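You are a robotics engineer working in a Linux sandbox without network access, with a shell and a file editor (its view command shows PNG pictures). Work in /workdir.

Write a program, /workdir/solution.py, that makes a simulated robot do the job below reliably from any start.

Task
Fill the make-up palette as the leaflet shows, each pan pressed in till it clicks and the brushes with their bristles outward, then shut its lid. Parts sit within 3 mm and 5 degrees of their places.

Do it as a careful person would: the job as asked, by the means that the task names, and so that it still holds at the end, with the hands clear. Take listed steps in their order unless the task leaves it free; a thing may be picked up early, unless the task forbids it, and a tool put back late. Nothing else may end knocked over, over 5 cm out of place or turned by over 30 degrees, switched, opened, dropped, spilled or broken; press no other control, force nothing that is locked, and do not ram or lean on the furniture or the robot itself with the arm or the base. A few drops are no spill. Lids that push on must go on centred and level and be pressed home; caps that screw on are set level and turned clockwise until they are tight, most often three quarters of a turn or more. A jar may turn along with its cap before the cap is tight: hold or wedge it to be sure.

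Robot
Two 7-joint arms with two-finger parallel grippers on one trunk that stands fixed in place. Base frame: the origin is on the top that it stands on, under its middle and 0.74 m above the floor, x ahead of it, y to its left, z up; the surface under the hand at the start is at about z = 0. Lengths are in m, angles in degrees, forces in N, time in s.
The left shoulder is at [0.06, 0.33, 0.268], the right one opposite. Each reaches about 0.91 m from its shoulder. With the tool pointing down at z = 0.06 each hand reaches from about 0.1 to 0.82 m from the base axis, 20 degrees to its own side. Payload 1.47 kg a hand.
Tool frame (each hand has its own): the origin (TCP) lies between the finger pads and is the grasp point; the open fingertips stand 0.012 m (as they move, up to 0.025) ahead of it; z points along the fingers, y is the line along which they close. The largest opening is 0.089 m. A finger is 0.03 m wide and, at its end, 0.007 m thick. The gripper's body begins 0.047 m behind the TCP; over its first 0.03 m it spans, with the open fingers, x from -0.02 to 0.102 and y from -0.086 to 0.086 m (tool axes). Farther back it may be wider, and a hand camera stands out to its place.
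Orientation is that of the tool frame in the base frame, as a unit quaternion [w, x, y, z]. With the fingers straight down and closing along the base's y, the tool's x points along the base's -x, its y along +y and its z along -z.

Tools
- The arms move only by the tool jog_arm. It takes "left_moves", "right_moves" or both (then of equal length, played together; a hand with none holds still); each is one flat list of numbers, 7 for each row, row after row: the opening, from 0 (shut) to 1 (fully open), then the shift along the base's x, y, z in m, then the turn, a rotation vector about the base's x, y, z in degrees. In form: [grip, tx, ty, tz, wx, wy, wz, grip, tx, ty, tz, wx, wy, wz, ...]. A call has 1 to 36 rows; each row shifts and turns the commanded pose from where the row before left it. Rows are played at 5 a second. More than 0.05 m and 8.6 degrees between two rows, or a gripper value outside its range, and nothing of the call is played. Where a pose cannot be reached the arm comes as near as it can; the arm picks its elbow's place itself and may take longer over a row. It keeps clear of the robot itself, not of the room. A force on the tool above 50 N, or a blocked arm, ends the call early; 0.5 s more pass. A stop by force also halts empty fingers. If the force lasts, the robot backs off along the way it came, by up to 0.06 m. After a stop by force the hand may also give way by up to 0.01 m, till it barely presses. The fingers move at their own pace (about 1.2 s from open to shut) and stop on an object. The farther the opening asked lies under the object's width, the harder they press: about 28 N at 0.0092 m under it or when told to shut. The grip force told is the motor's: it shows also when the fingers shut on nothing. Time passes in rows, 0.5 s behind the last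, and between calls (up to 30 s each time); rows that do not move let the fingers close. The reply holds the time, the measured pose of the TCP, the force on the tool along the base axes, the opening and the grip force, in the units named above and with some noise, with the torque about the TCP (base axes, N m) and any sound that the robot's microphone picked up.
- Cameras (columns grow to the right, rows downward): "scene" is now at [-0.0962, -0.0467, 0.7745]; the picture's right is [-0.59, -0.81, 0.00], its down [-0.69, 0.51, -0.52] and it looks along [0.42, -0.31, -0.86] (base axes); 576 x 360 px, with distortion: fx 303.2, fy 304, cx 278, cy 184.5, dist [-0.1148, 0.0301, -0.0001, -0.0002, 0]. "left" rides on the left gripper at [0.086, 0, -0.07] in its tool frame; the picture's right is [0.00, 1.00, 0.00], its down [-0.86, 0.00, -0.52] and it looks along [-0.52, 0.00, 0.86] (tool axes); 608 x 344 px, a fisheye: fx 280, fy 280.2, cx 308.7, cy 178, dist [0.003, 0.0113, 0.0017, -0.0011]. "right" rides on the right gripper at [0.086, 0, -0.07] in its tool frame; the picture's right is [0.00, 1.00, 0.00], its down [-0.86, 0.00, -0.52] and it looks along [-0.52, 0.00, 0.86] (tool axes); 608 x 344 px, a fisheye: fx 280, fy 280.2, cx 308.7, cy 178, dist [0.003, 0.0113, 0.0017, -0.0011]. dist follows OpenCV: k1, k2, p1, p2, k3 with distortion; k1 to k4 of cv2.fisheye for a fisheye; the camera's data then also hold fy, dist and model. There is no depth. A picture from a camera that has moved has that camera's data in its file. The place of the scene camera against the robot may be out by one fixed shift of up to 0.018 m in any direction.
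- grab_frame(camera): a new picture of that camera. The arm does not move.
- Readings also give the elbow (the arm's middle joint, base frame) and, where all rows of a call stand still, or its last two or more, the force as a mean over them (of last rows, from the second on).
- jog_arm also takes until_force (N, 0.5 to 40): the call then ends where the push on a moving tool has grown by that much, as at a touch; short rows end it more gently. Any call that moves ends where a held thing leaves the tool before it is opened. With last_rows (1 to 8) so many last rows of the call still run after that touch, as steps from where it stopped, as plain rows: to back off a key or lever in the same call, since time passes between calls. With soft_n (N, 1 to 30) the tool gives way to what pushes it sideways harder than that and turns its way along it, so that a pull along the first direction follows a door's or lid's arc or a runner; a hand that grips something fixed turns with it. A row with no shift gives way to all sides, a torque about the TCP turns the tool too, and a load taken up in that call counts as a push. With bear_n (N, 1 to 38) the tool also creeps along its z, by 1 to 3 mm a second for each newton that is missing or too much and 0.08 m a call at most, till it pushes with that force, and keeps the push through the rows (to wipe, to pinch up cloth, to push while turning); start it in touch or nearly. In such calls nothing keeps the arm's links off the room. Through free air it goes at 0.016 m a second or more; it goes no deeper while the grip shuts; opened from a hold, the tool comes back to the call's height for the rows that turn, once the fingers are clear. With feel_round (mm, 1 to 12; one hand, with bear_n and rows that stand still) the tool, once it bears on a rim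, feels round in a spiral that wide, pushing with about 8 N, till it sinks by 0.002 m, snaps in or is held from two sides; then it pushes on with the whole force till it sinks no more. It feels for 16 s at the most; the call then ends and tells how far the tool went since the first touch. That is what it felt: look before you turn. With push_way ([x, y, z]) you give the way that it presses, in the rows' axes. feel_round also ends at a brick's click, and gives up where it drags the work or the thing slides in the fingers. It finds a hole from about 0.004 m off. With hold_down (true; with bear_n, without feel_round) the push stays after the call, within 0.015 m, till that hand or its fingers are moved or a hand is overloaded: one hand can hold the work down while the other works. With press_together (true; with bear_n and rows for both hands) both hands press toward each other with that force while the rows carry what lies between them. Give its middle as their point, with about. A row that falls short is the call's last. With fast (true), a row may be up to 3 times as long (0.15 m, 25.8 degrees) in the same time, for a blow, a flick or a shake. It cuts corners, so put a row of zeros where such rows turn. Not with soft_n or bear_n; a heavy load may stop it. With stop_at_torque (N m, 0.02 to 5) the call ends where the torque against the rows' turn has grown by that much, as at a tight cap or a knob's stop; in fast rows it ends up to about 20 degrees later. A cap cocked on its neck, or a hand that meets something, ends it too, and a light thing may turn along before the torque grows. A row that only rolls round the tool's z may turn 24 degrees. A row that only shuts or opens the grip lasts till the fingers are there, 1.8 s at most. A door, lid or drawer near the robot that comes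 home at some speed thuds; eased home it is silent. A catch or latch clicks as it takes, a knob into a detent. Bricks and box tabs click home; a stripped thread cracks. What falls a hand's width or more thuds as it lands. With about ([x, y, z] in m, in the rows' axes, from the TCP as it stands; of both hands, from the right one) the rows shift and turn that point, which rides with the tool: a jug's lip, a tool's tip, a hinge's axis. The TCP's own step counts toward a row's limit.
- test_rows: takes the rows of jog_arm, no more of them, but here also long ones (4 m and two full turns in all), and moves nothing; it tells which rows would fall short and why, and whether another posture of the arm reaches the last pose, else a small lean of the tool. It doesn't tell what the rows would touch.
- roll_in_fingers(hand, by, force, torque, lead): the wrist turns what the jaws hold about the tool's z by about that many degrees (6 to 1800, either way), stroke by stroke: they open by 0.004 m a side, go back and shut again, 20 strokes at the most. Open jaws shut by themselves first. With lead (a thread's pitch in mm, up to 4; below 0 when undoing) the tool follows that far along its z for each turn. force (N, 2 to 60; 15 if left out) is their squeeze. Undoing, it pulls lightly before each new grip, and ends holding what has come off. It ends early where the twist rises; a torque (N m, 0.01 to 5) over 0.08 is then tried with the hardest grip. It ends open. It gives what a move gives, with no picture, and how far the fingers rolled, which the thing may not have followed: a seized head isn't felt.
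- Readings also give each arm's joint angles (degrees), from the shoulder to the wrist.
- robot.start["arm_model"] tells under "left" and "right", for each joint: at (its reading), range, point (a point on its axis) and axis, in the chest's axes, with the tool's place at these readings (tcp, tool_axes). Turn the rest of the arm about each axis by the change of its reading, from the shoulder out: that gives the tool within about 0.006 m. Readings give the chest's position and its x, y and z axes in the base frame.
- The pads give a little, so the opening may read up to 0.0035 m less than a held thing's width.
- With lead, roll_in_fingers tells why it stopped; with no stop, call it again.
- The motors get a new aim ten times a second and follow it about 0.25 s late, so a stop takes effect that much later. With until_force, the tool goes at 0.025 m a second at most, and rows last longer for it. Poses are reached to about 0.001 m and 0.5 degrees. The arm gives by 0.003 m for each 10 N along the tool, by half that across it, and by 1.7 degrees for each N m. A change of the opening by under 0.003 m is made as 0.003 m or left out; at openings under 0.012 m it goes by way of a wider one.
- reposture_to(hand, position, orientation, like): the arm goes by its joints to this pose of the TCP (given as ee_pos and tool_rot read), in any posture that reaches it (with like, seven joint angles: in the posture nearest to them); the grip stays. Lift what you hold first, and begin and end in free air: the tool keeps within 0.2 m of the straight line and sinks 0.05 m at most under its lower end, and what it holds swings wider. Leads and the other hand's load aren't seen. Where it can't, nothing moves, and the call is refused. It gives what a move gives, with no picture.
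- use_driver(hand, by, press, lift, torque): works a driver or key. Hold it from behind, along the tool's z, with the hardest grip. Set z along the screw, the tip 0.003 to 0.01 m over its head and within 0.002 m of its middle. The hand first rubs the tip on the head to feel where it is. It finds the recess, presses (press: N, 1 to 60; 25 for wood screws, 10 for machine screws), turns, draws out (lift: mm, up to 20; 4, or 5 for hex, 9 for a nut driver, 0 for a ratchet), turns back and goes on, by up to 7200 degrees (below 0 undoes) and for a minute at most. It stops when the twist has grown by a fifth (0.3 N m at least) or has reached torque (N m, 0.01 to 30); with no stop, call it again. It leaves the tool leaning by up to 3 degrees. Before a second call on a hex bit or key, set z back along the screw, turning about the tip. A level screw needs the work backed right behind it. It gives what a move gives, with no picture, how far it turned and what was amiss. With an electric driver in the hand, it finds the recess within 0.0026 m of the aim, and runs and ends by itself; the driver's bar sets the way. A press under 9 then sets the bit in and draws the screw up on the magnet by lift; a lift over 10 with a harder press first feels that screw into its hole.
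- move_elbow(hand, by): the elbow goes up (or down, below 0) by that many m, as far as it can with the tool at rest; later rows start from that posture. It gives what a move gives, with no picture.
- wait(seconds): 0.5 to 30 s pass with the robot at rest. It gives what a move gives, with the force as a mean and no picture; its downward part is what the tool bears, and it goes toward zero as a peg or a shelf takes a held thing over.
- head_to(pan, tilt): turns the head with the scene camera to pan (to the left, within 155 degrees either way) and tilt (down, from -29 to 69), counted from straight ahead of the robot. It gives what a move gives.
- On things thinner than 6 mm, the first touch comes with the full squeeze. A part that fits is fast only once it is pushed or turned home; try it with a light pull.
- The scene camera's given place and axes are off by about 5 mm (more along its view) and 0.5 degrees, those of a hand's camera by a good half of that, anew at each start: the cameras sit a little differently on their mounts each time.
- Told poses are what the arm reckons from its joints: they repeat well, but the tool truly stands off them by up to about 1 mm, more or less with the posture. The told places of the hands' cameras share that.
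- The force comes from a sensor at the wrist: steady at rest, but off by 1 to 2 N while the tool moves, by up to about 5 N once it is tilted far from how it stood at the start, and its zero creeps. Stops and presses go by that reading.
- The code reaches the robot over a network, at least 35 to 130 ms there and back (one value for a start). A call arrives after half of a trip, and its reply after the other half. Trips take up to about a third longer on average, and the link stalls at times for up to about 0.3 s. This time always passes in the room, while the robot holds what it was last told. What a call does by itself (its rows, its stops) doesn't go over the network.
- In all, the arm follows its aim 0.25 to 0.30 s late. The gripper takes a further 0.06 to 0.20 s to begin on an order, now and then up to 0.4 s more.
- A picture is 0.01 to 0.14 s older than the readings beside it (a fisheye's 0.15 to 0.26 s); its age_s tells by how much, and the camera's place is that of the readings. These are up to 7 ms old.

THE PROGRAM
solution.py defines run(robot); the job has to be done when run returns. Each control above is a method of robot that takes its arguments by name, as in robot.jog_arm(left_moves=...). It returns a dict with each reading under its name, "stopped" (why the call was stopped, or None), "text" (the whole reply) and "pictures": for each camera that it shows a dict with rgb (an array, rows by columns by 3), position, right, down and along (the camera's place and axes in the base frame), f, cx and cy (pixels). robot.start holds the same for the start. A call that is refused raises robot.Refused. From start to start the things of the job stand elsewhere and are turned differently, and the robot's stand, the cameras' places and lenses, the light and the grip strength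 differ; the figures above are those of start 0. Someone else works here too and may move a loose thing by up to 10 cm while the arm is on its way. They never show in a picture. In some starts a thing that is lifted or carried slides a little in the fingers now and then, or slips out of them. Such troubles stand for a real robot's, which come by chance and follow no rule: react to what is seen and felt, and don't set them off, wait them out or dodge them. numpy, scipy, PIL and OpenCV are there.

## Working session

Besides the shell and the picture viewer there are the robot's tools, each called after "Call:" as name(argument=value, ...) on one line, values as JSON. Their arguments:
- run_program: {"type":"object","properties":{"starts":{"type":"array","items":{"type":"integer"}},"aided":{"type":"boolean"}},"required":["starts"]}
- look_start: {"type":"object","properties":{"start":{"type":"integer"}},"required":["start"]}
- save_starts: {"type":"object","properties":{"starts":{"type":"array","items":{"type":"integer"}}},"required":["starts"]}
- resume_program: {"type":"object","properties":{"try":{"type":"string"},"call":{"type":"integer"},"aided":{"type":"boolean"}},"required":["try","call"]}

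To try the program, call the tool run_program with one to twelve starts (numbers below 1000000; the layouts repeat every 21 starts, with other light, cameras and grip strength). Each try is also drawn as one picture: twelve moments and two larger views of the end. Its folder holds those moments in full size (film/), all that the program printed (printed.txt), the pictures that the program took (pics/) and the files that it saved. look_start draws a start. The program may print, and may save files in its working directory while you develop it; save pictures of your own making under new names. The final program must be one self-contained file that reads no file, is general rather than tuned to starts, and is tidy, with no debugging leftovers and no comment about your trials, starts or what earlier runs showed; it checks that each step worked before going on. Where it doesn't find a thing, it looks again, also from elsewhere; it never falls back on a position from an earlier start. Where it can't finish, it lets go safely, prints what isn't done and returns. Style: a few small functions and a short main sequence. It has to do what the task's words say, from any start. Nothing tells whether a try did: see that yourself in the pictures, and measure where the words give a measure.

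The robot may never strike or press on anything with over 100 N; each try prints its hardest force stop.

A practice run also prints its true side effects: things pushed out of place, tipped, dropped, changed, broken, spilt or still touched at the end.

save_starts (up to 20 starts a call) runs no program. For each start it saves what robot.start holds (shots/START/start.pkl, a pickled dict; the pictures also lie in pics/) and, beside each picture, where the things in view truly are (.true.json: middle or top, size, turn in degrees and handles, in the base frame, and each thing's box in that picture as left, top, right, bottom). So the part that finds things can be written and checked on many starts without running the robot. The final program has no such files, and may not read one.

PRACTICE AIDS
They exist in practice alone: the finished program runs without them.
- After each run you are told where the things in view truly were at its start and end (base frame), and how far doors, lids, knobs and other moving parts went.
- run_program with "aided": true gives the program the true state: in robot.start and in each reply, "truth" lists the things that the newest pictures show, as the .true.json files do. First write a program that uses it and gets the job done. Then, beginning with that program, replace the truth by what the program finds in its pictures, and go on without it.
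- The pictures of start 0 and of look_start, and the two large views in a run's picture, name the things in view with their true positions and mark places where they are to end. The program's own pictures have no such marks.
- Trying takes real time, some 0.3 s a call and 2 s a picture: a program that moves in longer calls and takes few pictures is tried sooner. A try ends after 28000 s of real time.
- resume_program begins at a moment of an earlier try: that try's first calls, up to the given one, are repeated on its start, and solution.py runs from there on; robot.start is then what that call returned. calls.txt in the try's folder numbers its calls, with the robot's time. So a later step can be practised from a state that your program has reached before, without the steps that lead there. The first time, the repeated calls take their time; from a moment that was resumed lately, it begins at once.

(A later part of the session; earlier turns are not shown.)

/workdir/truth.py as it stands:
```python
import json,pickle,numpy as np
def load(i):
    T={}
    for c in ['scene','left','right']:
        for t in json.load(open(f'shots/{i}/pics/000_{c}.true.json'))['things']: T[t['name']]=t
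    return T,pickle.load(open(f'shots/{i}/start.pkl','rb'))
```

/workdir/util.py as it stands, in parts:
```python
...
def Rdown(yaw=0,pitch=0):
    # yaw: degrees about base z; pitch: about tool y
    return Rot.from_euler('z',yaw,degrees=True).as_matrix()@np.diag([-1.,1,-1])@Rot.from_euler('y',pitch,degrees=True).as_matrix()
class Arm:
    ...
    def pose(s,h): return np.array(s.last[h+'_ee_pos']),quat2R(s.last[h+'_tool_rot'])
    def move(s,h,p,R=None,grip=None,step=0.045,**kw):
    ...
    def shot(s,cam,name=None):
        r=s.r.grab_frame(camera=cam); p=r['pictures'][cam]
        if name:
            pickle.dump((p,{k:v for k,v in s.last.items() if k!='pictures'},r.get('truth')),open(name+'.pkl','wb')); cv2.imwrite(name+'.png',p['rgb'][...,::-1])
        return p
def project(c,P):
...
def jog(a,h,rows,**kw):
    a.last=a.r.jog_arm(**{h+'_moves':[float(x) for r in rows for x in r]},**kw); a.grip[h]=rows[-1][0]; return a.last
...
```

```bash
cd /workdir; grep -v '^ins\|^press' runs/004_start1/printed.txt | cut -c1-330 | head -60
```

```text
  go [-0.5  0.   0.1] [ 0.8 -0.1  0. ]
[47.7, -22.0, -0.6, 143.4, 0.0, 58.6, -114.8]
  go [ 0.   0.7 -0.6] [-0.3 -0.6  0.2]
[47.5, -13.4, -0.3, 150.6, -0.4, 42.9, -114.5]
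  go [-1.  -0.6  0.1] [0.1 0.3 0.3]
[47.8, -6.2, -12.2, 137.1, 20.4, 65.9, -137.0]
  go [ 0.  -0.3 -0.1] [-0.7 -0.3  0. ]
[32.9, -19.6, 16.4, 155.3, 7.9, 44.0, -29.7]
  go [-0.5  0.3 -0.7] [-0.5 -0.7  0.4]
[33.1, -28.3, 14.7, 147.5, 7.6, 60.3, -29.6]
  go [0.5 0.3 0.2] [-0.2  0.5 -1.1]
[16.6, -30.4, 33.5, 145.3, 18.4, 62.0, 55.7]
  go [0.7 0.8 0.5] [ 0.1 -0.7 -0.5]
[15.8, -22.7, 38.1, 152.3, 18.8, 47.3, 56.6]
  go [ 0.1  0.8 -0.2] [ 0.3 -0.3  1. ]
deck t=36.5 p=[0.293, -0.0738, 0.037] F=[-0.2, -0.3, 0.5] M=[0.0, -0.02, 0.02] w=0.0 gf=22.4 {'stopped': "stopped in row 13 (right hand): the force on the tool changed by as much as was asked; the commanded pose now lies on the row's line, as far along as the tool got", 'stopped in row 13 (right hand)': "the force on the tool ch
t=37.6 p=[0.293, -0.0737, 0.037] F=[-0.2, -0.1, 0.2] M=[-0.01, -0.02, 0.0] w=0.0 gf=23.1 {}
  go [-15.  -32.5 -37.4] [-15.2 -31.3 -37.5]
table t=49.3 p=[0.2353, -0.1785, 0.0376] F=[0.2, 0.1, 0.1] M=[-0.01, 0.02, 0.01] w=0.0 gf=22.5 {'hardest press of base, trunk or arm so far': '108 N', 'stops so far': 3}
t=50.4 p=[0.2353, -0.1786, 0.0376] F=[0.3, 0.0, 0.0] M=[0.0, 0.04, 0.01] w=0.0 gf=22.6 {'hardest press of base, trunk or arm so far': '108 N', 'stops so far': 3}
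  go [-15.  -34.4   2.6] [-12.6 -43.2   2.4]
table .5 t=55.0 p=[0.233, -0.1663, 0.0365] F=[0.1, -0.1, 0.2] M=[0.04, 0.01, 0.01] w=0.045 gf=0.1 {'stopped': "stopped in row 3 (right hand): the force on the tool changed by as much as was asked; the commanded pose now lies on the row's line, as far along as the tool got", 'hardest press of base, trunk or arm so far': '108 N', 
t=56.1 p=[0.2329, -0.1664, 0.0365] F=[0.1, -0.1, 0.3] M=[0.04, 0.01, 0.0] w=0.045 gf=0.1 {'hardest press of base, trunk or arm so far': '108 N', 'stops so far': 5}
  go [ -8.3 -33.    1.7] [ -7.1 -32.4   1.8]
table .33 t=60.1 p=[0.2262, -0.1777, 0.0383] F=[0.4, 0.5, 0.7] M=[-0.05, 0.04, 0.01] w=0.0295 gf=0.0 {'stopped': "stopped in row 2 (right hand): the force on the tool changed by as much as was asked; the commanded pose now lies on the row's line, as far along as the tool got", 'the right forearm leant on something, up to 56 N': 
t=61.2 p=[0.2257, -0.178, 0.0383] F=[0.1, -0.8, 2.8] M=[0.06, 0.01, 0.0] w=0.0295 gf=0.1 {'the right forearm leant on something, up to 46 N': '', 'hardest press of base, trunk or arm so far': '108 N', 'stops so far': 7}
  go [ 42.1 -83.6   6.6] [ 33.9 -64.7   6.5]
  go [ 28.8 -53.8  -6.2] [ 22.6 -42.3  -5.2]
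grip t=69.2 p=[0.2547, -0.2123, 0.0383] F=[-0.9, 0.3, 1.7] M=[0.04, -0.01, 0.02] w=0.0 gf=12.5 {'stopped': 'stopped in row 1 (right hand): the arm was blocked (forearm on something outside); the commanded pose is now the measured one', 'the right forearm leant on something, up to 66 N': '', 'hardest press of base, trunk or arm s
  go [-0.2  0.1 -0.3] [-0.4 -0.1  0.6]
{'name': 'petal blush pan', 'centre': [0.278, -0.258, 0.006], 'size': [0.042, 0.042, 0.012], 'yaw': 158.0, 'tilt': 0, 'foot_top_z': [0.0, 0.012]}
{'name': 'petal blush pan', 'centre': [0.278, -0.258, 0.006], 'size': [0.042, 0.042, 0.012], 'yaw': 158.0, 'tilt': 0, 'foot_top_z': [0.0, 0.012]} {'name': 'make-up palette', 'centre': [0.254, -0.054, 0.012], 'size': [0.244, 0.136, 0.013], 'yaw': -115.0, 'tilt': 4, 'foot_top_z': [0.0, 0.023]}
rel t=90.8 p=[0.2891, -0.168, 0.0391] F=[-0.2, -0.1, 0.2] M=[-0.01, 0.05, 0.01] w=0.0536 gf=0.2 {'hardest press of base, trunk or arm so far': '108 N', 'stops so far': 15}
{'name': 'petal blush pan', 'centre': [0.278, -0.258, 0.006], 'size': [0.042, 0.042, 0.012], 'yaw': 158.0, 'tilt': 0, 'foot_top_z': [0.0, 0.012]}
touch t=96.0 p=[0.2883, -0.1681, 0.0372] F=[-0.1, -0.1, 0.9] M=[-0.02, 0.05, 0.0] w=0.0 gf=22.0 {'stopped': "stopped in row 6 (right hand): the force on the tool changed by as much as was asked; the commanded pose now lies on the row's line, as far along as the tool got", 'hardest press of base, trunk or arm so far': '108 N', 's
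{'name': 'petal blush pan', 'centre': [0.278, -0.258, 0.006], 'size': [0.042, 0.042, 0.012], 'yaw': 158.0, 'tilt': 0, 'foot_top_z': [0.0, 0.012]}
  go [-102.7  -73.4  -21.4] [-101.   -73.1  -20.5]
  go [-101.3  -84.4  -35.5] [-101.3  -83.4  -34.9]
grip t=114.2 p=[0.2745, -0.1636, 0.0645] F=[0.1, 0.0, 0.0] M=[0.0, 0.01, 0.0] w=0.0 gf=15.5 {'hardest press of base, trunk or arm so far': '108 N', 'stops so far': 20}
  go [-0.8  0.4 -0.3] [ 0.8 -0.3  0.3]
{'name': 'champagne eye shadow pan', 'centre': [0.173, -0.247, 0.006], 'size': [0.03, 0.03, 0.012], 'yaw': -168.0, 'tilt': 0, 'foot_top_z': [0.0, 0.012]}
{'name': 'champagne eye shadow pan', 'centre': [0.173, -0.247, 0.006], 'size': [0.03, 0.03, 0.012], 'yaw': -168.0, 'tilt': 0, 'foot_top_z': [0.0, 0.012]} {'name': 'make-up palette', 'centre': [0.265, -0.065, 0.006], 'size': [0.244, 0.136, 0.013], 'yaw': -108.0, 'tilt': 0, 'foot_top_z': [0.0, 0.013]}
rel t=133.5 p=[0.3463, 0.0137, 0.0367] F=[0.2, 0.2, 0.4] M=[-0.04, 0.03, 0.01] w=0.0527 gf=0.1 {'hardest press of base, trunk or arm so far': '108 N', 'stops so far': 21}
{'name': 'champagne eye shadow pan', 'centre': [0.173, -0.247, 0.006], 'size': [0.03, 0.03, 0.012], 'yaw': -168.0, 'tilt': 0, 'foot_top_z': [0.0, 0.012]}
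touch t=138.8 p=[0.347, 0.0128, 0.0362] F=[0.1, 0.0, 0.5] M=[-0.03, 0.03, 0.01] w=0.0 gf=22.0 {'stopped': "stopped in row 7 (right hand): the force on the tool changed by as much as was asked; the commanded pose now lies on the row's line, as far along as the tool got", 'hardest press of base, trunk or arm so far': '108 N', 'sto
{'name': 'champagne eye shadow pan', 'centre': [0.173, -0.247, 0.006], 'size': [0.03, 0.03, 0.012], 'yaw': -168.0, 'tilt': 0, 'foot_top_z': [0.0, 0.012]}
```

View /workdir/runs/004_start1/film.png

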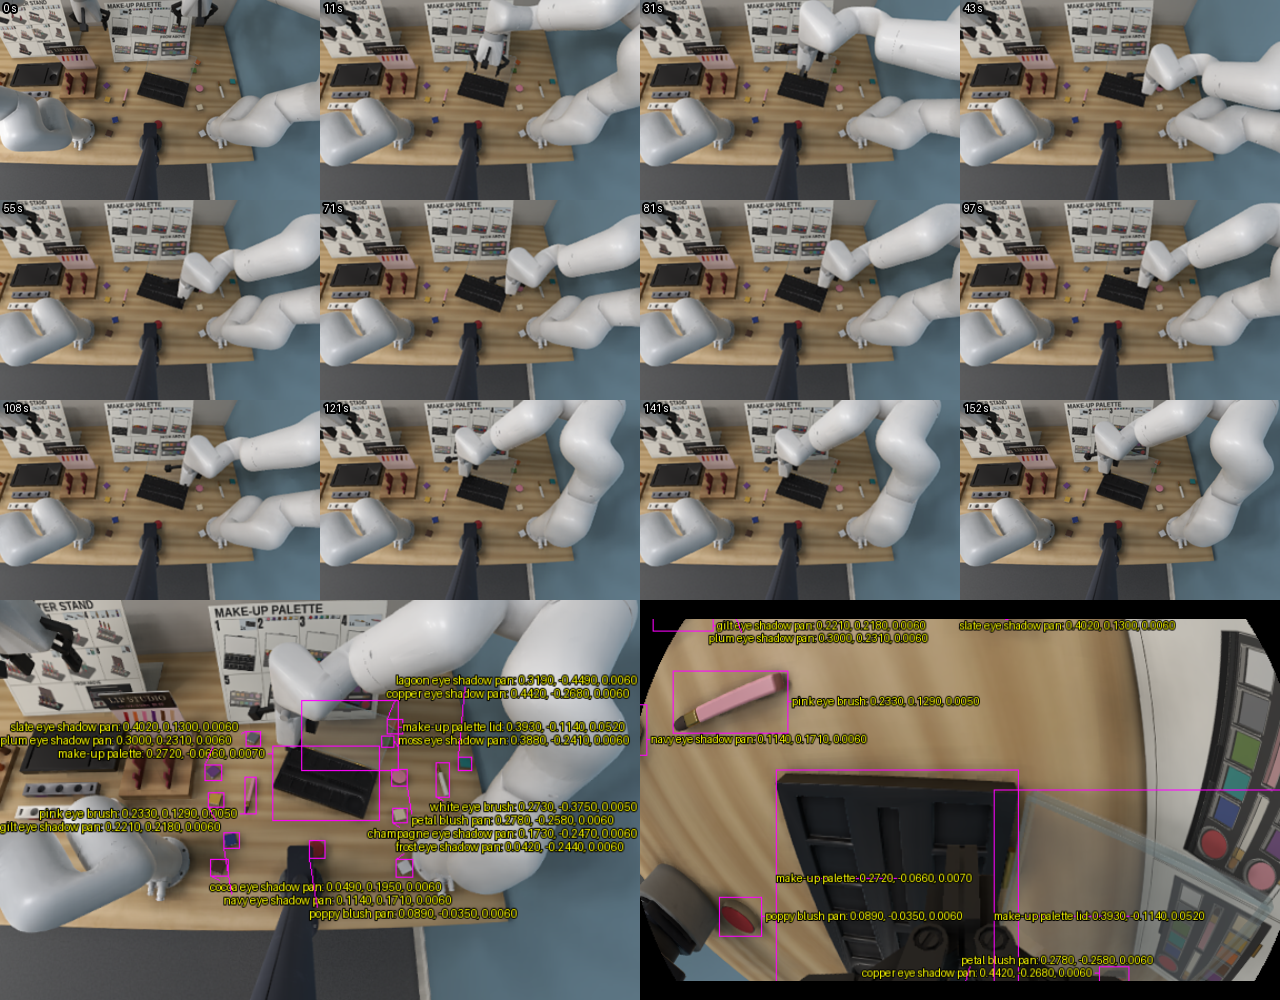

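```bash
cd /workdir
cat > kin0.py <<'E'
import numpy as np
from scipy.spatial.transform import Rotation as Rot
def rx(a): c,s=np.cos(a),np.sin(a); return np.array([[1,0,0],[0,c,-s],[0,s,c]])
def rz(a): c,s=np.cos(a),np.sin(a); return np.array([[c,-s,0],[s,c,0],[0,0,1]])
O=[(0,0,.268),(0,0,0),(0,-.293,0),(.0525,0,0),(.0775,-.3425,0),(0,0,0),(.076,.097,0)]
A=np.radians([0,-90,90,90,90,90,-90])
def fk(q,base):
    p=np.array(base,float);R=np.eye(3);out=[]
    for i in range(7):
        p=p+R@O[i];R=R@rx(A[i])@rz(q[i]);out.append((p,R))
    return out
E
python3 - <<'E'
from kin0 import *
from truth import *
import itertools
from scipy.optimize import least_squares
D=[load(i)[1] for i in range(20)]
for h,y in(('left',.33),('right',-.33)):
    for d in D[:3]:
        m=d['arm_model'][h]
        def res(q):
            F=fk(q,[.06,y,0]); 
            return np.concatenate([F[i][0]-[0,0,.268]-m['point'][i] for i in (2,3,4,6)]+[F[6][1][:,0]-np.array(m['tool_axes'])[0]])
        best=min((least_squares(res,np.random.uniform(-2,2,7)) for _ in range(12)),key=lambda r:r.cost)
        F=fk(best.x,[.06,y,0])
        print(h,best.cost,np.round((np.degrees(best.x)+180)%360-180,1),m['at'],[round(float(F[i][1][:,2]@m['axis'][i])) for i in range(7)], np.round(F[6][1].T@(np.array(m['tcp'])+[0,0,.268]-F[6][0]),4))
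E
```

```text
left 2.8895938794978493e-09 [-30.8   9.8 -10.5  90.5   1.8  80.9 138.5] [30.84, 9.85, 10.53, 89.47, -1.81, 80.9, -138.45] [-1, 1, -1, -1, -1, 1, -1] [-0.000e+00 -1.000e-04  1.498e-01]
left 5.371282260970375e-09 [-62.9 -14.1  47.3  55.4  11.3  65.5 158.8] [62.93, -14.06, -47.29, 124.63, -11.31, 65.45, -158.76] [-1, 1, -1, -1, -1, 1, -1] [0.     0.     0.1498]
left 3.004274855126898e-09 [-43.7 -16.7   6.7  61.3   2.   77.9 142.3] [43.76, -16.73, -6.7, 118.69, -2.0, 77.92, -142.3] [-1, 1, -1, -1, -1, 1, -1] [-0.      0.0002  0.1498]
right 3.6935302907674532e-09 [-53.3 -20.5  16.6  53.    6.1  72.7 140.6] [-53.25, -20.49, 16.62, 127.03, 6.08, 72.73, 140.62] [1, 1, 1, -1, 1, 1, 1] [0.000e+00 1.000e-04 1.498e-01]
right 4.6444505043341425e-09 [  43.   -15.2  -17.3   59.6   -4.6   74.3 -152.4] [42.99, -15.21, -17.3, 120.4, -4.59, 74.23, -152.43] [1, 1, 1, -1, 1, 1, 1] [1.000e-04 1.000e-04 1.498e-01]
right 5.0468183375078965e-09 [ 128.    46.4 -136.9   52.8   29.6   90.3  161. ] [-51.95, -46.35, 43.06, 127.16, 29.56, 90.26, 161.0] [1, -1, 1, -1, 1, 1, 1] [-0.     -0.      0.1498]
```

```bash
cd /workdir; cat > kin.py <<'E'
import numpy as np
from scipy.spatial.transform import Rotation as Rot
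JOINT_ORIGIN=np.array([(0,0,.268),(0,0,0),(0,-.293,0),(.0525,0,0),(.0775,-.3425,0),(0,0,0),(.076,.097,0)])
JOINT_TWIST=Rot.from_euler('x',[[0],[-90],[90],[90],[90],[90],[-90]],degrees=True).as_matrix()
FLANGE=0.1498
BASE={'left':np.array([.06,.33,0]),'right':np.array([.06,-.33,0])}
SIGN={'left':np.array([-1,1,-1,-1,-1,1,-1.]),'right':np.array([1,1,1,-1,1,1,1.])}
OFFSET=np.array([0,0,0,180.,0,0,0])
LIMITS=np.radians([[-175,175],[-116,118],[-175,175],[-1,183],[-175,175],[-95,178],[-175,175]])
def to_q(h,r): return np.radians(SIGN[h]*np.array(r)+OFFSET)
def to_reading(h,q): return (np.degrees(q)-OFFSET)*SIGN[h]
def rot_z(a):
    c,s=np.cos(a),np.sin(a); R=np.zeros(np.shape(a)+(3,3)); R[...,0,0]=R[...,1,1]=c; R[...,1,0]=s; R[...,0,1]=-s; R[...,2,2]=1; return R
def link_frames(h,q):
    q=np.atleast_2d(q); p=np.tile(BASE[h],(len(q),1)); R=np.tile(np.eye(3),(len(q),1,1)); P,Rs=[p],[R]
    for i in range(7):
        p=p+R@JOINT_ORIGIN[i]; R=R@JOINT_TWIST[i]@rot_z(q[:,i]); P.append(p); Rs.append(R)
    P[7]=p+FLANGE*R[:,:,2]
    return np.stack(P,1),np.stack(Rs,1)
def unit(v): return v/np.maximum(np.linalg.norm(v,axis=-1,keepdims=True),1e-12)
def wrap(a): return (a+np.pi)%(2*np.pi)-np.pi
def inverse(h,p,R,q7):
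    """All postures for a TCP pose, one family for each given last-joint angle."""
    R6=R@rot_z(-q7)@JOINT_TWIST[6].T
    w=p-FLANGE*R[:,2]-R6@JOINT_ORIGIN[6]-BASE[h]-JOINT_ORIGIN[0]
    upper=np.array([.0525,0,.293]); a,b=np.hypot(.0525,.293),np.hypot(.0775,.3425)
    c=((w*w).sum(1)-a*a-b*b)/(2*a*b); ok=np.abs(c)<1
    q4=np.pi-np.arccos(np.clip(c,-1,1))-np.arctan2(.0525,.293)-np.arctan2(.0775,.3425)
    R34=JOINT_TWIST[3]@rot_z(q4); w3=upper+R34@JOINT_ORIGIN[4]; f3=R34@np.array([0,-1.,0])
    e,e3=unit(w),unit(w3); n3=np.cross(e3,[0,1.,0]); fe,fn=(f3*e3).sum(1),(f3*n3).sum(1)
    z6=R6[:,:,2]; ze=(z6*e).sum(1); m=z6-ze[:,None]*e; mn=np.linalg.norm(m,axis=1); m=unit(m)
    c=-fe*ze/(fn*mn+1e-12); ok&=np.abs(c)<1; c=np.clip(c,-1,1); out=[]
    for side in(1,-1):
        n=c[:,None]*m+side*np.sqrt(1-c*c)[:,None]*np.cross(e,m)
        R3=np.stack([e,n,np.cross(e,n)],2)@np.stack([e3,n3,np.cross(e3,n3)],1)
        M=np.swapaxes(R3@R34@JOINT_TWIST[4],1,2)@R6
        q5=np.arctan2(M[:,0,2],-M[:,1,2]); q6=np.arctan2(M[:,2,0],M[:,2,1])
        q1=np.arctan2(R3[:,1,2],R3[:,0,2]); q2=np.arccos(np.clip(R3[:,2,2],-1,1)); q3=np.arctan2(R3[:,2,1],-R3[:,2,0])
        for flip in(0,1):
            q=np.stack([wrap(q1+flip*np.pi),q2*(1-2*flip),wrap(q3+flip*np.pi),q4,q5,q6,q7],1)
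            out.append(q[ok&((q>LIMITS[:,0])&(q<LIMITS[:,1])).all(1)])
    return np.concatenate(out)
# link, from, to, radius
CAPS=[(0,(0,0,.0),(0,0,.16),.056),
(1,(0,0,-.10),(0,0,-.02),.058),(1,(0,-.01,0),(0,.04,0),.06),
(2,(0,0,.04),(0,0,.075),.056),(2,(0,0,.075),(0,-.10,.065),.05),(2,(0,-.10,.06),(0,-.17,0),.052),
(3,(0,0,-.11),(.03,0,-.04),.052),(3,(.0525,.0,0),(.0525,-.03,0),.054),
(4,(0,0,.03),(0,0,.065),.052),(4,(0,0,.065),(.0775,-.06,.06),.048),(4,(.0775,-.06,.06),(.0775,-.15,0),.048),
(5,(0,0,-.18),(0,.0,-.12),.045),(5,(0,0,-.12),(0,.06,-.05),.04),(5,(0,.06,-.05),(0,.06,0),.04),
(6,(0,0,-.02),(0,0,.02),.044),(6,(0,0,0),(.076,.0,0),.044),(6,(.076,-.0,0),(.076,.08,0),.044)]
def spheres(caps,step=.03):
    out=[]
    for l,a,b,r in caps:
        n=int(np.ceil(np.linalg.norm(np.subtract(a,b))/step))+1
        out+=[(l,*c,r) for c in np.linspace(a,b,n)]
    return np.array(out)
E
cat > ov.py <<'E'
from kin import *
from util import *
from truth import *
import sys
def overlay(c,last,caps,sc=1.5,hands=('left','right')):
    im=cv2.resize(c['rgb'],None,fx=sc,fy=sc,interpolation=cv2.INTER_CUBIC); S=spheres(caps,.012)
    cols=[(0,0,0),(255,0,0),(0,200,0),(0,0,255),(255,0,255),(0,200,200),(255,160,0),(255,255,0)]
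    for h in hands:
        P,R=link_frames(h,to_q(h,last[h+'_joint angles']))
        for l in range(8):
            m=np.zeros(im.shape[:2],np.uint8)
            for s in S[S[:,0]==l]:
                x=P[0,l]+R[0,l]@s[1:4]; d=x-c['position']; D=np.linalg.norm(d)
                if d@c['along']<.45*D or D<s[4]*1.2: continue
                a=unit(np.cross(d,[.1,.2,1])); b=unit(np.cross(d,a)); t=np.linspace(0,6.283,24)[:,None]
                pts=project(c,x+s[4]/np.sqrt(1-(s[4]/D)**2)*(a*np.cos(t)+b*np.sin(t)))
                cv2.fillPoly(m,[np.round((pts+.5)*sc-.5).astype(np.int32)],255)
            cv2.drawContours(im,cv2.findContours(m,cv2.RETR_EXTERNAL,cv2.CHAIN_APPROX_NONE)[0],-1,cols[l],1)
    return im
if __name__=='__main__':
    for h in('left','right'):
        q=np.radians([20,-20,30,40,20,60,100]);P,R=link_frames(h,q)
        Q=inverse(h,P[0,7],R[0,7],np.radians(np.arange(-170,171,2.)));P2,R2=link_frames(h,Q)
        print(len(Q),abs(P2[:,7]-P[0,7]).max(),abs(R2[:,7]-R[0,7]).max(),abs(Q-q).sum(1).min())
    ims=[]
    for i in(9,15,4):
        d=load(i)[1]; ims.append(overlay(d['pictures']['scene'],d,CAPS,1.6)[:550,:920])
    c,last,_=pickle.load(open('runs/003_start1/h_3.pkl','rb')); ims.append(overlay(c,last,CAPS,1.6,['right'])[:550,:920])
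    cv2.imwrite('pics/a.png',np.vstack([np.hstack(ims[:2]),np.hstack(ims[2:])])[...,::-1])
E
python3 ov.py
```

```text
226 1.559863349598345e-13 7.989997552471095e-13 1.0964562591198046e-12
226 1.5603490721716184e-13 7.99041388610533e-13 1.0962342145148796e-12
```

View /workdir/pics/a.png

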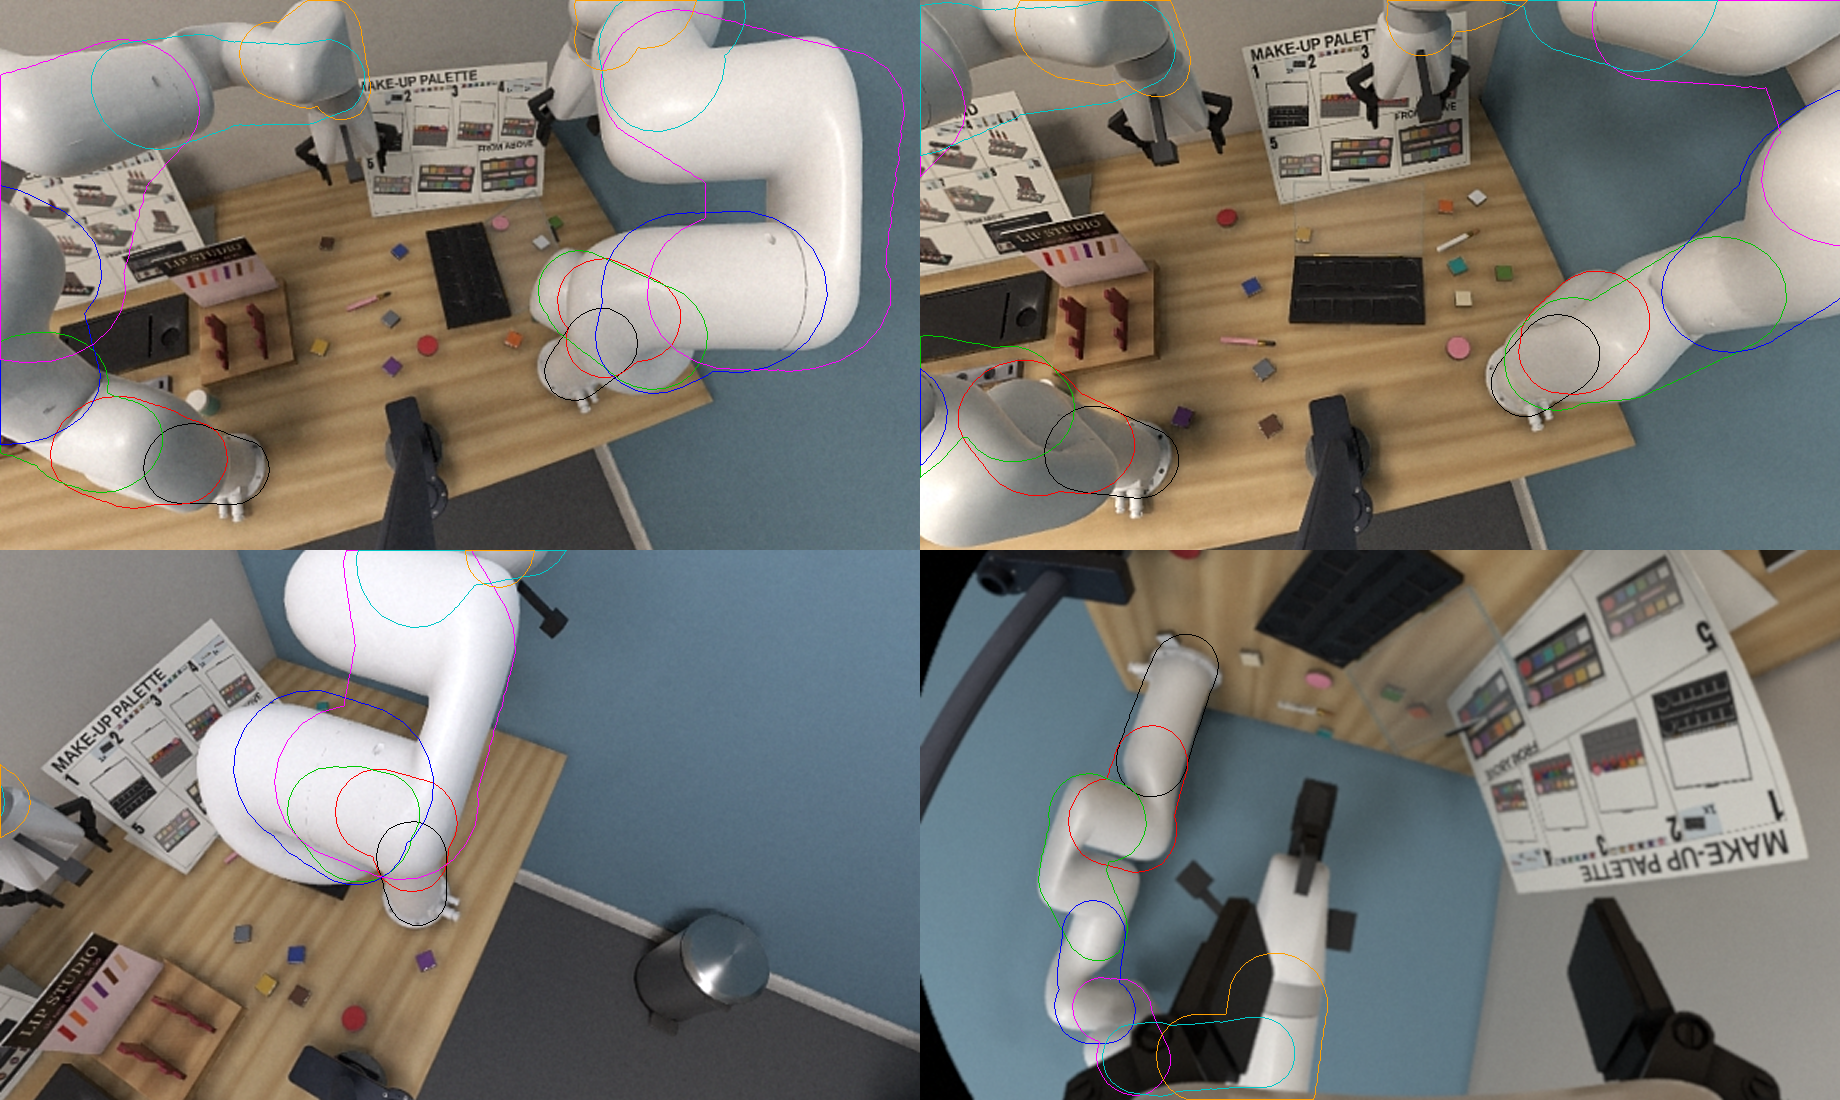

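```bash
cd /workdir; cat kin.py util.py > solution.py; cat >> solution.py <<'E'
SP=spheres(CAPS+[(7,(0,0,-.15),(0,0,-.06),.07),(7,(.09,0,-.08),(0,0,0),.04)])
def centres(h,q):
    P,R=link_frames(h,q); l=SP[:,0].astype(int)
    return P[:,l]+np.einsum('nkij,kj->nki',R[:,l],SP[:,1:4])
def safe(h,q):
    C=centres(h,q); r=SP[:,4]; mv=SP[:,0]>=2
    C=C[:,mv]; r=r[mv]; l=SP[mv,0]
    ok=(C[...,1]-r>-.74)&(C[...,1]+r<-.02)&(C[...,2]-r>.15)&((C[...,0]+r<.43)|(C[...,2]-r>.32))&(C[...,0]+r<.6)
    far=l>=5
    ok[:,far]&=np.hypot(C[:,far,0]-.06,C[:,far,1]+.33)>.2
    return ok.all(1)
def rep(a,h,q):
    P,R=link_frames(h,q); x,y,z,w=Rot.from_matrix(R[0,7]).as_quat(); t0=a.last['clock']; t=time.time(); q0=to_q(h,a.last[h+'_joint angles'])
    try: a.last=a.r.reposture_to(hand=h,position=P[0,7].tolist(),orientation=[w,x,y,z],like=to_reading(h,q).tolist())
    except a.r.Refused as e: print('refused',e); return False
    print('rep dq',np.round(np.degrees(abs(q-q0).max())),'T',round(a.last['clock']-t0,1),'real',round(time.time()-t,1),'err',np.round(np.array(a.last[h+'_joint angles'])-to_reading(h,q),1),np.round((a.pose(h)[0]-P[0,7])*1e3,1),a.last['stopped'])
    return True
def run(robot):
    a=Arm(robot); rng=np.random.default_rng(1)
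    a.move('left',[0.35,0.1,0.4]); 
    R=Rdown(-100,-62); Q=inverse('left',np.array([.27,.12,.42]),R,np.radians(np.arange(-170,171,1.)))
    Q=Q[np.argsort(abs(Q-to_q('left',a.last['left_joint angles']))[:,:4].sum(1))]; print(np.degrees(Q[0])); rep(a,'left',Q[0])
    print(a.last['text'])
    robot.head_to(pan=-60,tilt=40)
    h='right'
    for k in range(34):
        q0=to_q(h,a.last[h+'_joint angles'])
        for _ in range(5000):
            q=np.radians(rng.uniform([-120,-70,-120,15,-170,-60,-170],[90,50,120,110,170,150,170]))
            if safe(h,q)[0] and safe(h,np.linspace(q0,q,30)[3:]).all(): break
        else: print('none'); break
        if not rep(a,h,q): continue
        if k in(12,24): jog(a,h,[[.5 if k==12 else 0,0,0,0,0,0,0]])
        a.shot('left','l_%02d'%k); a.shot('scene','s_%02d'%k)
        if k%4==0:
            j0=np.array(a.last[h+'_joint angles']); p=a.pose(h)[0]
            jog(a,h,[[a.grip[h],0,0,0.005,0,0,0]]*4); j1=np.array(a.last[h+'_joint angles'])
            jog(a,h,[[a.grip[h],0,0,-0.005,0,0,0]]*4); j2=np.array(a.last[h+'_joint angles'])
            print('  jog',j0,np.round(j1-j0,1),np.round(j2-j0,1))
E
python3 - <<'E'
import sys; sys.path.insert(0,'/workdir')
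from solution import *
from truth import *
d=load(17)[1]
Q=inverse('left',np.array([.27,.12,.42]),Rdown(-100,-62),np.radians(np.arange(-170,171,1.)))
q0=to_q('left',d['left_joint angles']);Q=Q[np.argsort(abs(Q-q0)[:,:4].sum(1))]; print(np.degrees(q0),np.degrees(Q[0]))
C=centres('left',np.linspace(q0,Q[0],10)); print(C[:,SP[:,0]>2].min((0,1)),C.max((0,1)), safe('right',to_q('right',d['right_joint angles'])))
E
```

```text
[-44.9   6.2  -5.8  83.6   0.6  77.4 129.2] [-42.56202092 -19.58372662  35.57530301  54.2757628  127.92751514
 -78.9581822  106.        ]
[ 0.01482127 -0.06345723  0.30800062] [0.58689642 0.4005469  0.62735297] [False]
```

Call:
run_program(starts=[17])

```text
start 17: the program ran to its end; ended at 8 s after 3 calls; force stops 0; side effects: none; picture: runs/005_start17/film.png
truly, at the start (base frame, m): make-up palette middle [0.221, -0.395, 0.007], turned -92.0 degrees; pink eye brush middle [0.314, -0.092, 0.005], turned 73.0 degrees; white eye brush middle [0.226, -0.613, 0.005], turned -39.0 degrees; champagne eye shadow pan middle [0.046, -0.517, 0.006], turned -46.0 degrees; gilt eye shadow pan middle [0.212, -0.104, 0.006], turned -6.0 degrees; copper eye shadow pan middle [0.329, -0.655, 0.006], turned -62.0 degrees; cocoa eye shadow pan middle [0.302, -0.217, 0.006], turned -71.0 degrees; plum eye shadow pan middle [0.383, -0.258, 0.006], turned -90.0 degrees; frost eye shadow pan middle [0.358, -0.505, 0.006], turned 4.0 degrees; slate eye shadow pan middle [0.405, -0.12, 0.006], turned -15.0 degrees; moss eye shadow pan middle [0.113, -0.664, 0.006], turned -15.0 degrees; lagoon eye shadow pan middle [0.194, -0.695, 0.006], turned 107.0 degrees; navy eye shadow pan middle [0.408, -0.186, 0.006], turned 79.0 degrees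; petal blush pan middle [0.402, -0.652, 0.006], turned 174.0 degrees; poppy blush pan middle [0.133, -0.192, 0.006], turned 165.0 degrees; header card middle [0.401, 0.075, 0.104], turned -90.0 degrees
truly, at the end (base frame, m): make-up palette middle [0.221, -0.395, 0.007], turned -92.0 degrees; pink eye brush middle [0.314, -0.092, 0.005], turned 73.0 degrees; white eye brush middle [0.226, -0.613, 0.005], turned -39.0 degrees; champagne eye shadow pan middle [0.046, -0.517, 0.006], turned -46.0 degrees; gilt eye shadow pan middle [0.212, -0.104, 0.006], turned -6.0 degrees; copper eye shadow pan middle [0.329, -0.655, 0.006], turned -62.0 degrees; cocoa eye shadow pan middle [0.302, -0.217, 0.006], turned -71.0 degrees; plum eye shadow pan middle [0.383, -0.258, 0.006], turned -90.0 degrees; frost eye shadow pan middle [0.358, -0.505, 0.006], turned 4.0 degrees; slate eye shadow pan middle [0.405, -0.12, 0.006], turned -15.0 degrees; moss eye shadow pan middle [0.113, -0.664, 0.006], turned -15.0 degrees; lagoon eye shadow pan middle [0.194, -0.695, 0.006], turned 107.0 degrees; navy eye shadow pan middle [0.408, -0.186, 0.006], turned 79.0 degrees; petal blush pan middle [0.402, -0.652, 0.006], turned 174.0 degrees; poppy blush pan middle [0.133, -0.192, 0.006], turned 165.0 degrees; header card middle [0.401, 0.075, 0.104], turned -90.0 degrees
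[-38.90797685 -18.82197376  32.83568829  54.0710349  127.00820493
 -79.97986095 107.        ]
rep dq 171.0 T 4.6 real 3.7 err [-1.6  0.1  1.2  0.1  0.3 -0.3 -0.3] [ 0.3  0.4 -0. ] None
clock: 6.3
left_ee_pos: [0.2703, 0.1204, 0.42]
left_tool_rot: [0.331, 0.657, 0.551, -0.393]
left_force: [-0.4, -2.3, 0.6]
left_moment: [0.24, -0.06, -0.01]
left_width: 0.0887
left_gripper_force: 0.1
left_joint angles: [37.3, -18.7, -31.6, 126.0, -126.7, -80.3, -107.3]
left_elbow: [0.0361, 0.3829, 0.5599]
right_ee_pos: [0.0664, -0.6236, 0.3117]
right_tool_rot: [0.001, 0.0, 1.0, 0.0]
right_force: [-0.1, 0.2, 0.1]
right_moment: [-0.03, -0.02, 0.0]
right_width: 0.0887
right_gripper_force: 0.0
right_joint angles: [-84.2, -36.7, -3.3, 135.4, -1.9, 81.2, 93.3]
right_elbow: [0.0441, -0.198, 0.5341]
chest position: [0.0, 0.0, 0.268]
chest axes: [[1.0, 0.0, 0.0], [0.0, 1.0, 0.0], [0.0, 0.0, 1.0]]
head pan, tilt: [-43.9, 66.4]
none
```

```bash
cd /workdir; python3 - <<'E'
s=open('solution.py').read()
s=s.replace("    for k in range(34):\n        q0","    rep(a,h,np.radians([-40,-25,0,55,0,80,60]))\n    for k in range(34):\n        q0").replace("print(a.last['text'])","").replace("safe(h,np.linspace(q0,q,30)[3:]).all()","safe(h,np.linspace(q0,q,30)[3:]).all()").replace("C[...,0]+r<.43","C[...,0]+r<.44")
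open('solution.py','w').write(s)
import sys; sys.path.insert(0,'.')
from solution import *
print(safe('right',np.radians([-40,-25,0,55,0,80,60])))
rng=np.random.default_rng(1);q=np.radians(rng.uniform([-120,-70,-120,15,-170,-60,-170],[90,50,120,110,170,150,170],(5000,7)));print(safe('right',q).mean())
E
```

```text
[False]
0.1024
```

Call:
run_program(starts=[17])

```text
start 17: the program ran to its end; ended at 10 s after 4 calls; force stops 0; side effects: none; picture: runs/006_start17/film.png
truly, at the start (base frame, m): make-up palette middle [0.221, -0.395, 0.007], turned -92.0 degrees; pink eye brush middle [0.314, -0.092, 0.005], turned 73.0 degrees; white eye brush middle [0.226, -0.613, 0.005], turned -39.0 degrees; champagne eye shadow pan middle [0.046, -0.517, 0.006], turned -46.0 degrees; gilt eye shadow pan middle [0.212, -0.104, 0.006], turned -6.0 degrees; copper eye shadow pan middle [0.329, -0.655, 0.006], turned -62.0 degrees; cocoa eye shadow pan middle [0.302, -0.217, 0.006], turned -71.0 degrees; plum eye shadow pan middle [0.383, -0.258, 0.006], turned -90.0 degrees; frost eye shadow pan middle [0.358, -0.505, 0.006], turned 4.0 degrees; slate eye shadow pan middle [0.405, -0.12, 0.006], turned -15.0 degrees; moss eye shadow pan middle [0.113, -0.664, 0.006], turned -15.0 degrees; lagoon eye shadow pan middle [0.194, -0.695, 0.006], turned 107.0 degrees; navy eye shadow pan middle [0.408, -0.186, 0.006], turned 79.0 degrees; petal blush pan middle [0.402, -0.652, 0.006], turned 174.0 degrees; poppy blush pan middle [0.133, -0.192, 0.006], turned 165.0 degrees; header card middle [0.401, 0.075, 0.104], turned -90.0 degrees
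truly, at the end (base frame, m): make-up palette middle [0.221, -0.395, 0.007], turned -92.0 degrees; pink eye brush middle [0.314, -0.092, 0.005], turned 73.0 degrees; white eye brush middle [0.226, -0.613, 0.005], turned -39.0 degrees; champagne eye shadow pan middle [0.046, -0.517, 0.006], turned -46.0 degrees; gilt eye shadow pan middle [0.212, -0.104, 0.006], turned -6.0 degrees; copper eye shadow pan middle [0.329, -0.655, 0.006], turned -62.0 degrees; cocoa eye shadow pan middle [0.302, -0.217, 0.006], turned -71.0 degrees; plum eye shadow pan middle [0.383, -0.258, 0.006], turned -90.0 degrees; frost eye shadow pan middle [0.358, -0.505, 0.006], turned 4.0 degrees; slate eye shadow pan middle [0.405, -0.12, 0.006], turned -15.0 degrees; moss eye shadow pan middle [0.113, -0.664, 0.006], turned -15.0 degrees; lagoon eye shadow pan middle [0.194, -0.695, 0.006], turned 107.0 degrees; navy eye shadow pan middle [0.408, -0.186, 0.006], turned 79.0 degrees; petal blush pan middle [0.402, -0.652, 0.006], turned 174.0 degrees; poppy blush pan middle [0.133, -0.192, 0.006], turned 165.0 degrees; make-up palette lid middle [0.351, -0.4, 0.052], turned to 140.0 degrees (shut 0.0, open 140.0)
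truly, parts that move: make-up palette lid turns from 0 (shut) to 140 (open) degrees: 140 at the start, 140 to 140 on the way, 140 at the end
[-38.90797685 -18.82197376  32.83568829  54.0710349  127.00820493
 -79.97986095 107.        ]
rep dq 171.0 T 4.6 real 3.8 err [-1.   0.2  0.8 -0.   0.1 -0.3 -0.2] [-0.1 -0.1 -0. ] None
rep dq 44.0 T 3.2 real 1.7 err [ 0.8  0.4 -0.5 -0.3 -0.4  0.2  0.2] [ 0.9  0.1 -0.5] None
none
```

```bash
cd /workdir; python3 - <<'E'
s=open('solution.py').read()
s=s.replace("ok[:,far]&=np.hypot(C[:,far,0]-.06,C[:,far,1]+.33)>.2","ok[:,far]&=(np.hypot(C[:,far,0]-.06,C[:,far,1]+.33)>.2)|(C[:,far,2]>.42)")
open('solution.py','w').write(s)
import sys; sys.path.insert(0,'.')
from solution import *
h='right';q0=np.radians([-40,-25,0,55,0,80,60]);print(safe('right',q0))
rng=np.random.default_rng(1)
for k in range(34):
    for _ in range(5000):
        q=np.radians(rng.uniform([-120,-70,-120,15,-170,-60,-170],[90,50,120,110,170,150,170]))
        if safe(h,q)[0] and safe(h,np.linspace(q0,q,30)[3:]).all(): break
    else: print('none');break
    q0=q
print(k)
E
```

```text
[ True]
33
```

Call:
run_program(starts=[17])

```text
start 17: the program ran to its end; ended at 183 s after 126 calls; force stops 0; side effects: none; picture: runs/007_start17/film.png
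truly, at the start (base frame, m): make-up palette middle [0.221, -0.395, 0.007], turned -92.0 degrees; pink eye brush middle [0.314, -0.092, 0.005], turned 73.0 degrees; white eye brush middle [0.226, -0.613, 0.005], turned -39.0 degrees; champagne eye shadow pan middle [0.046, -0.517, 0.006], turned -46.0 degrees; gilt eye shadow pan middle [0.212, -0.104, 0.006], turned -6.0 degrees; copper eye shadow pan middle [0.329, -0.655, 0.006], turned -62.0 degrees; cocoa eye shadow pan middle [0.302, -0.217, 0.006], turned -71.0 degrees; plum eye shadow pan middle [0.383, -0.258, 0.006], turned -90.0 degrees; frost eye shadow pan middle [0.358, -0.505, 0.006], turned 4.0 degrees; slate eye shadow pan middle [0.405, -0.12, 0.006], turned -15.0 degrees; moss eye shadow pan middle [0.113, -0.664, 0.006], turned -15.0 degrees; lagoon eye shadow pan middle [0.194, -0.695, 0.006], turned 107.0 degrees; navy eye shadow pan middle [0.408, -0.186, 0.006], turned 79.0 degrees; petal blush pan middle [0.402, -0.652, 0.006], turned 174.0 degrees; poppy blush pan middle [0.133, -0.192, 0.006], turned 165.0 degrees; header card middle [0.401, 0.075, 0.104], turned -90.0 degrees
truly, at the end (base frame, m): make-up palette middle [0.221, -0.395, 0.007], turned -92.0 degrees; pink eye brush middle [0.314, -0.092, 0.005], turned 73.0 degrees; white eye brush middle [0.226, -0.613, 0.005], turned -39.0 degrees; gilt eye shadow pan middle [0.212, -0.104, 0.006], turned -6.0 degrees; copper eye shadow pan middle [0.329, -0.655, 0.006], turned -62.0 degrees; cocoa eye shadow pan middle [0.302, -0.217, 0.006], turned -71.0 degrees; plum eye shadow pan middle [0.383, -0.258, 0.006], turned -90.0 degrees; frost eye shadow pan middle [0.358, -0.505, 0.006], turned 4.0 degrees; slate eye shadow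 pan middle [0.405, -0.12, 0.006], turned -15.0 degrees; moss eye shadow pan middle [0.113, -0.664, 0.006], turned -15.0 degrees; lagoon eye shadow pan middle [0.194, -0.695, 0.006], turned 107.0 degrees; navy eye shadow pan middle [0.408, -0.186, 0.006], turned 79.0 degrees; petal blush pan middle [0.402, -0.652, 0.006], turned 174.0 degrees; poppy blush pan middle [0.133, -0.192, 0.006], turned 165.0 degrees; header card middle [0.401, 0.075, 0.104], turned -90.0 degrees; stepped side panel middle [0.294, 0.035, 0.058], turned -90.0 degrees
truly, parts that move: make-up palette lid turns from 0 (shut) to 140 (open) degrees: 140 at the start, 140 to 140 on the way, 140 at the end
.2 -0.1] [-0.   0.2  0.3] None
rep dq 173.0 T 4.3 real 3.2 err [-0.4  0.3 -0.2 -0.5  0.6  0.5 -0.3] [-0.4  0.1  0.8] None
rep dq 303.0 T 6.8 real 5.0 err [ 0.  -0.2  0.1  0.2 -0.2 -0.1 -0. ] [-0.6 -0.3  0. ] None
rep dq 54.0 T 2.2 real 1.6 err [-0.4  0.2  0.1  0.2  0.4 -0.  -0.1] [-0.2 -0.5 -0.3] None
  jog [ 53.5 -35.  -62.7 104.5   9.6  58.6 -97.1] [ 1.   1.1  0.  -3.9  0.1  2.7  1.1] [ 0.   0.   0.  -0.1 -0.1 -0.1 -0.1]
rep dq 102.0 T 2.8 real 2.7 err [-1.   0.2  0.4  0.2  0.6  0.6  0.2] [-0.5  0.3 -0.3] None
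rep dq 169.0 T 4.0 real 3.3 err [-9.2  7.8 -2.8  1.5 12.  -8.3 -6. ] [-1.1 -0.5  0.3] None
rep dq 78.0 T 2.5 real 2.3 err [-0.1 -0.2  0.1 -0.  -0.   0.  -0.1] [-0.6 -0.5  0.5] None
rep dq 90.0 T 2.8 real 2.5 err [ 0.4  0.4  0.2 -0.1 -0.7 -0.6 -0. ] [-0.2  0.1  0. ] None
  jog [ 86.7 -32.4  58.1  76.9  94.6  49.3  13.1] [-4.7  1.7  3.  -5.8 -2.4  1.   3.9] [ 0.2  0.1  0.1  0.  -0.2 -0.1  0.1]
rep dq 212.0 T 4.9 real 4.3 err [-0.2 -0.1  0.2 -0.2  0.2  0.1  0.2] [-0.8  0.1 -0.8] None
rep dq 117.0 T 3.2 real 2.9 err [-4.5  0.4  1.1 -0.1  2.1 -3.3  0.7] [-0.2  0.   0.1] None
rep dq 155.0 T 4.8 real 4.3 err [  7.4  -1.1   3.1  -1.2  21.8  -0.7 -23.7] [0.8 0.1 0.1] None
rep dq 108.0 T 3.2 real 2.6 err [ 9.9  6.2 -0.8 -0.1 -5.4  9.9  0. ] [0.3 0.4 0.3] None
  jog [  25.2  -63.2   33.8  136.   -91.4   76.9 -110. ] [-0.7  1.4 -1.2 -3.3 -0.8 -1.  -1.7] [-0.2 -0.2 -0.1  0.1  0.  -0.3  0.1]
rep dq 166.0 T 4.1 real 4.2 err [ 1.  -0.1  0.2  0.2 -1.  -0.   0.8] [ 0.3 -0.2 -0.2] None
rep dq 115.0 T 3.0 real 3.5 err [ 4.1 -0.6  0.6 -0.3 -3.8 -2.8 -0.8] [ 0.9 -0.1  0.8] None
rep dq 244.0 T 5.7 real 5.8 err [-2.6  0.1  2.1 -0.5  0.8 -0.4  0.3] [ 0.9 -0.2 -0.2] None
rep dq 163.0 T 5.0 real 4.9 err [-67.6  18.6   9.3  -2.9  41.  -42.8  10.2] [ 1.1 -0.5  0.2] None
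  jog [  6.2 -32.4 -14.8  92.1 -60.9 -78.2 -68.4] [ 1.   2.9 -1.1 -7.  -0.5  1.7  3.7] [ 0.  -0.1  0.1  0.2  0.1  0.  -0.2]
rep dq 139.0 T 4.2 real 4.8 err [  -3.8  121.8  141.   -15.7   82.7 -149.1   70.1] [0.8 0.3 0.2] None
rep dq 96.0 T 3.8 real 4.0 err [-0.5  0.6  0.7 -0.4 -2.5  0.6  2.3] [-0.2 -0.8  0.2] None
rep dq 127.0 T 3.3 real 3.4 err [-0.2  0.   0.2  0.3 -1.2 -0.   1.4] [ 0.2 -0.   0.5] None
rep dq 243.0 T 5.6 real 5.2 err [ 0.2 -2.9 -3.3  0.7  6.9 -0.7 -5.7] [-0.5  0.1  0.4] None
  jog [  61.7  -47.9   86.2   99.4 -154.3  -38.6   75. ] [-0.5 -0.7 -3.  -2.1  2.8 -3.2 -3.2] [ 0.1 -1.8 -2.1  0.7  4.1 -0.7 -3.3]
rep dq 237.0 T 5.3 real 4.7 err [-0.8  1.4  1.9  0.5 -3.6 -1.5  2.1] [-0.6 -0.4 -0. ] None
```

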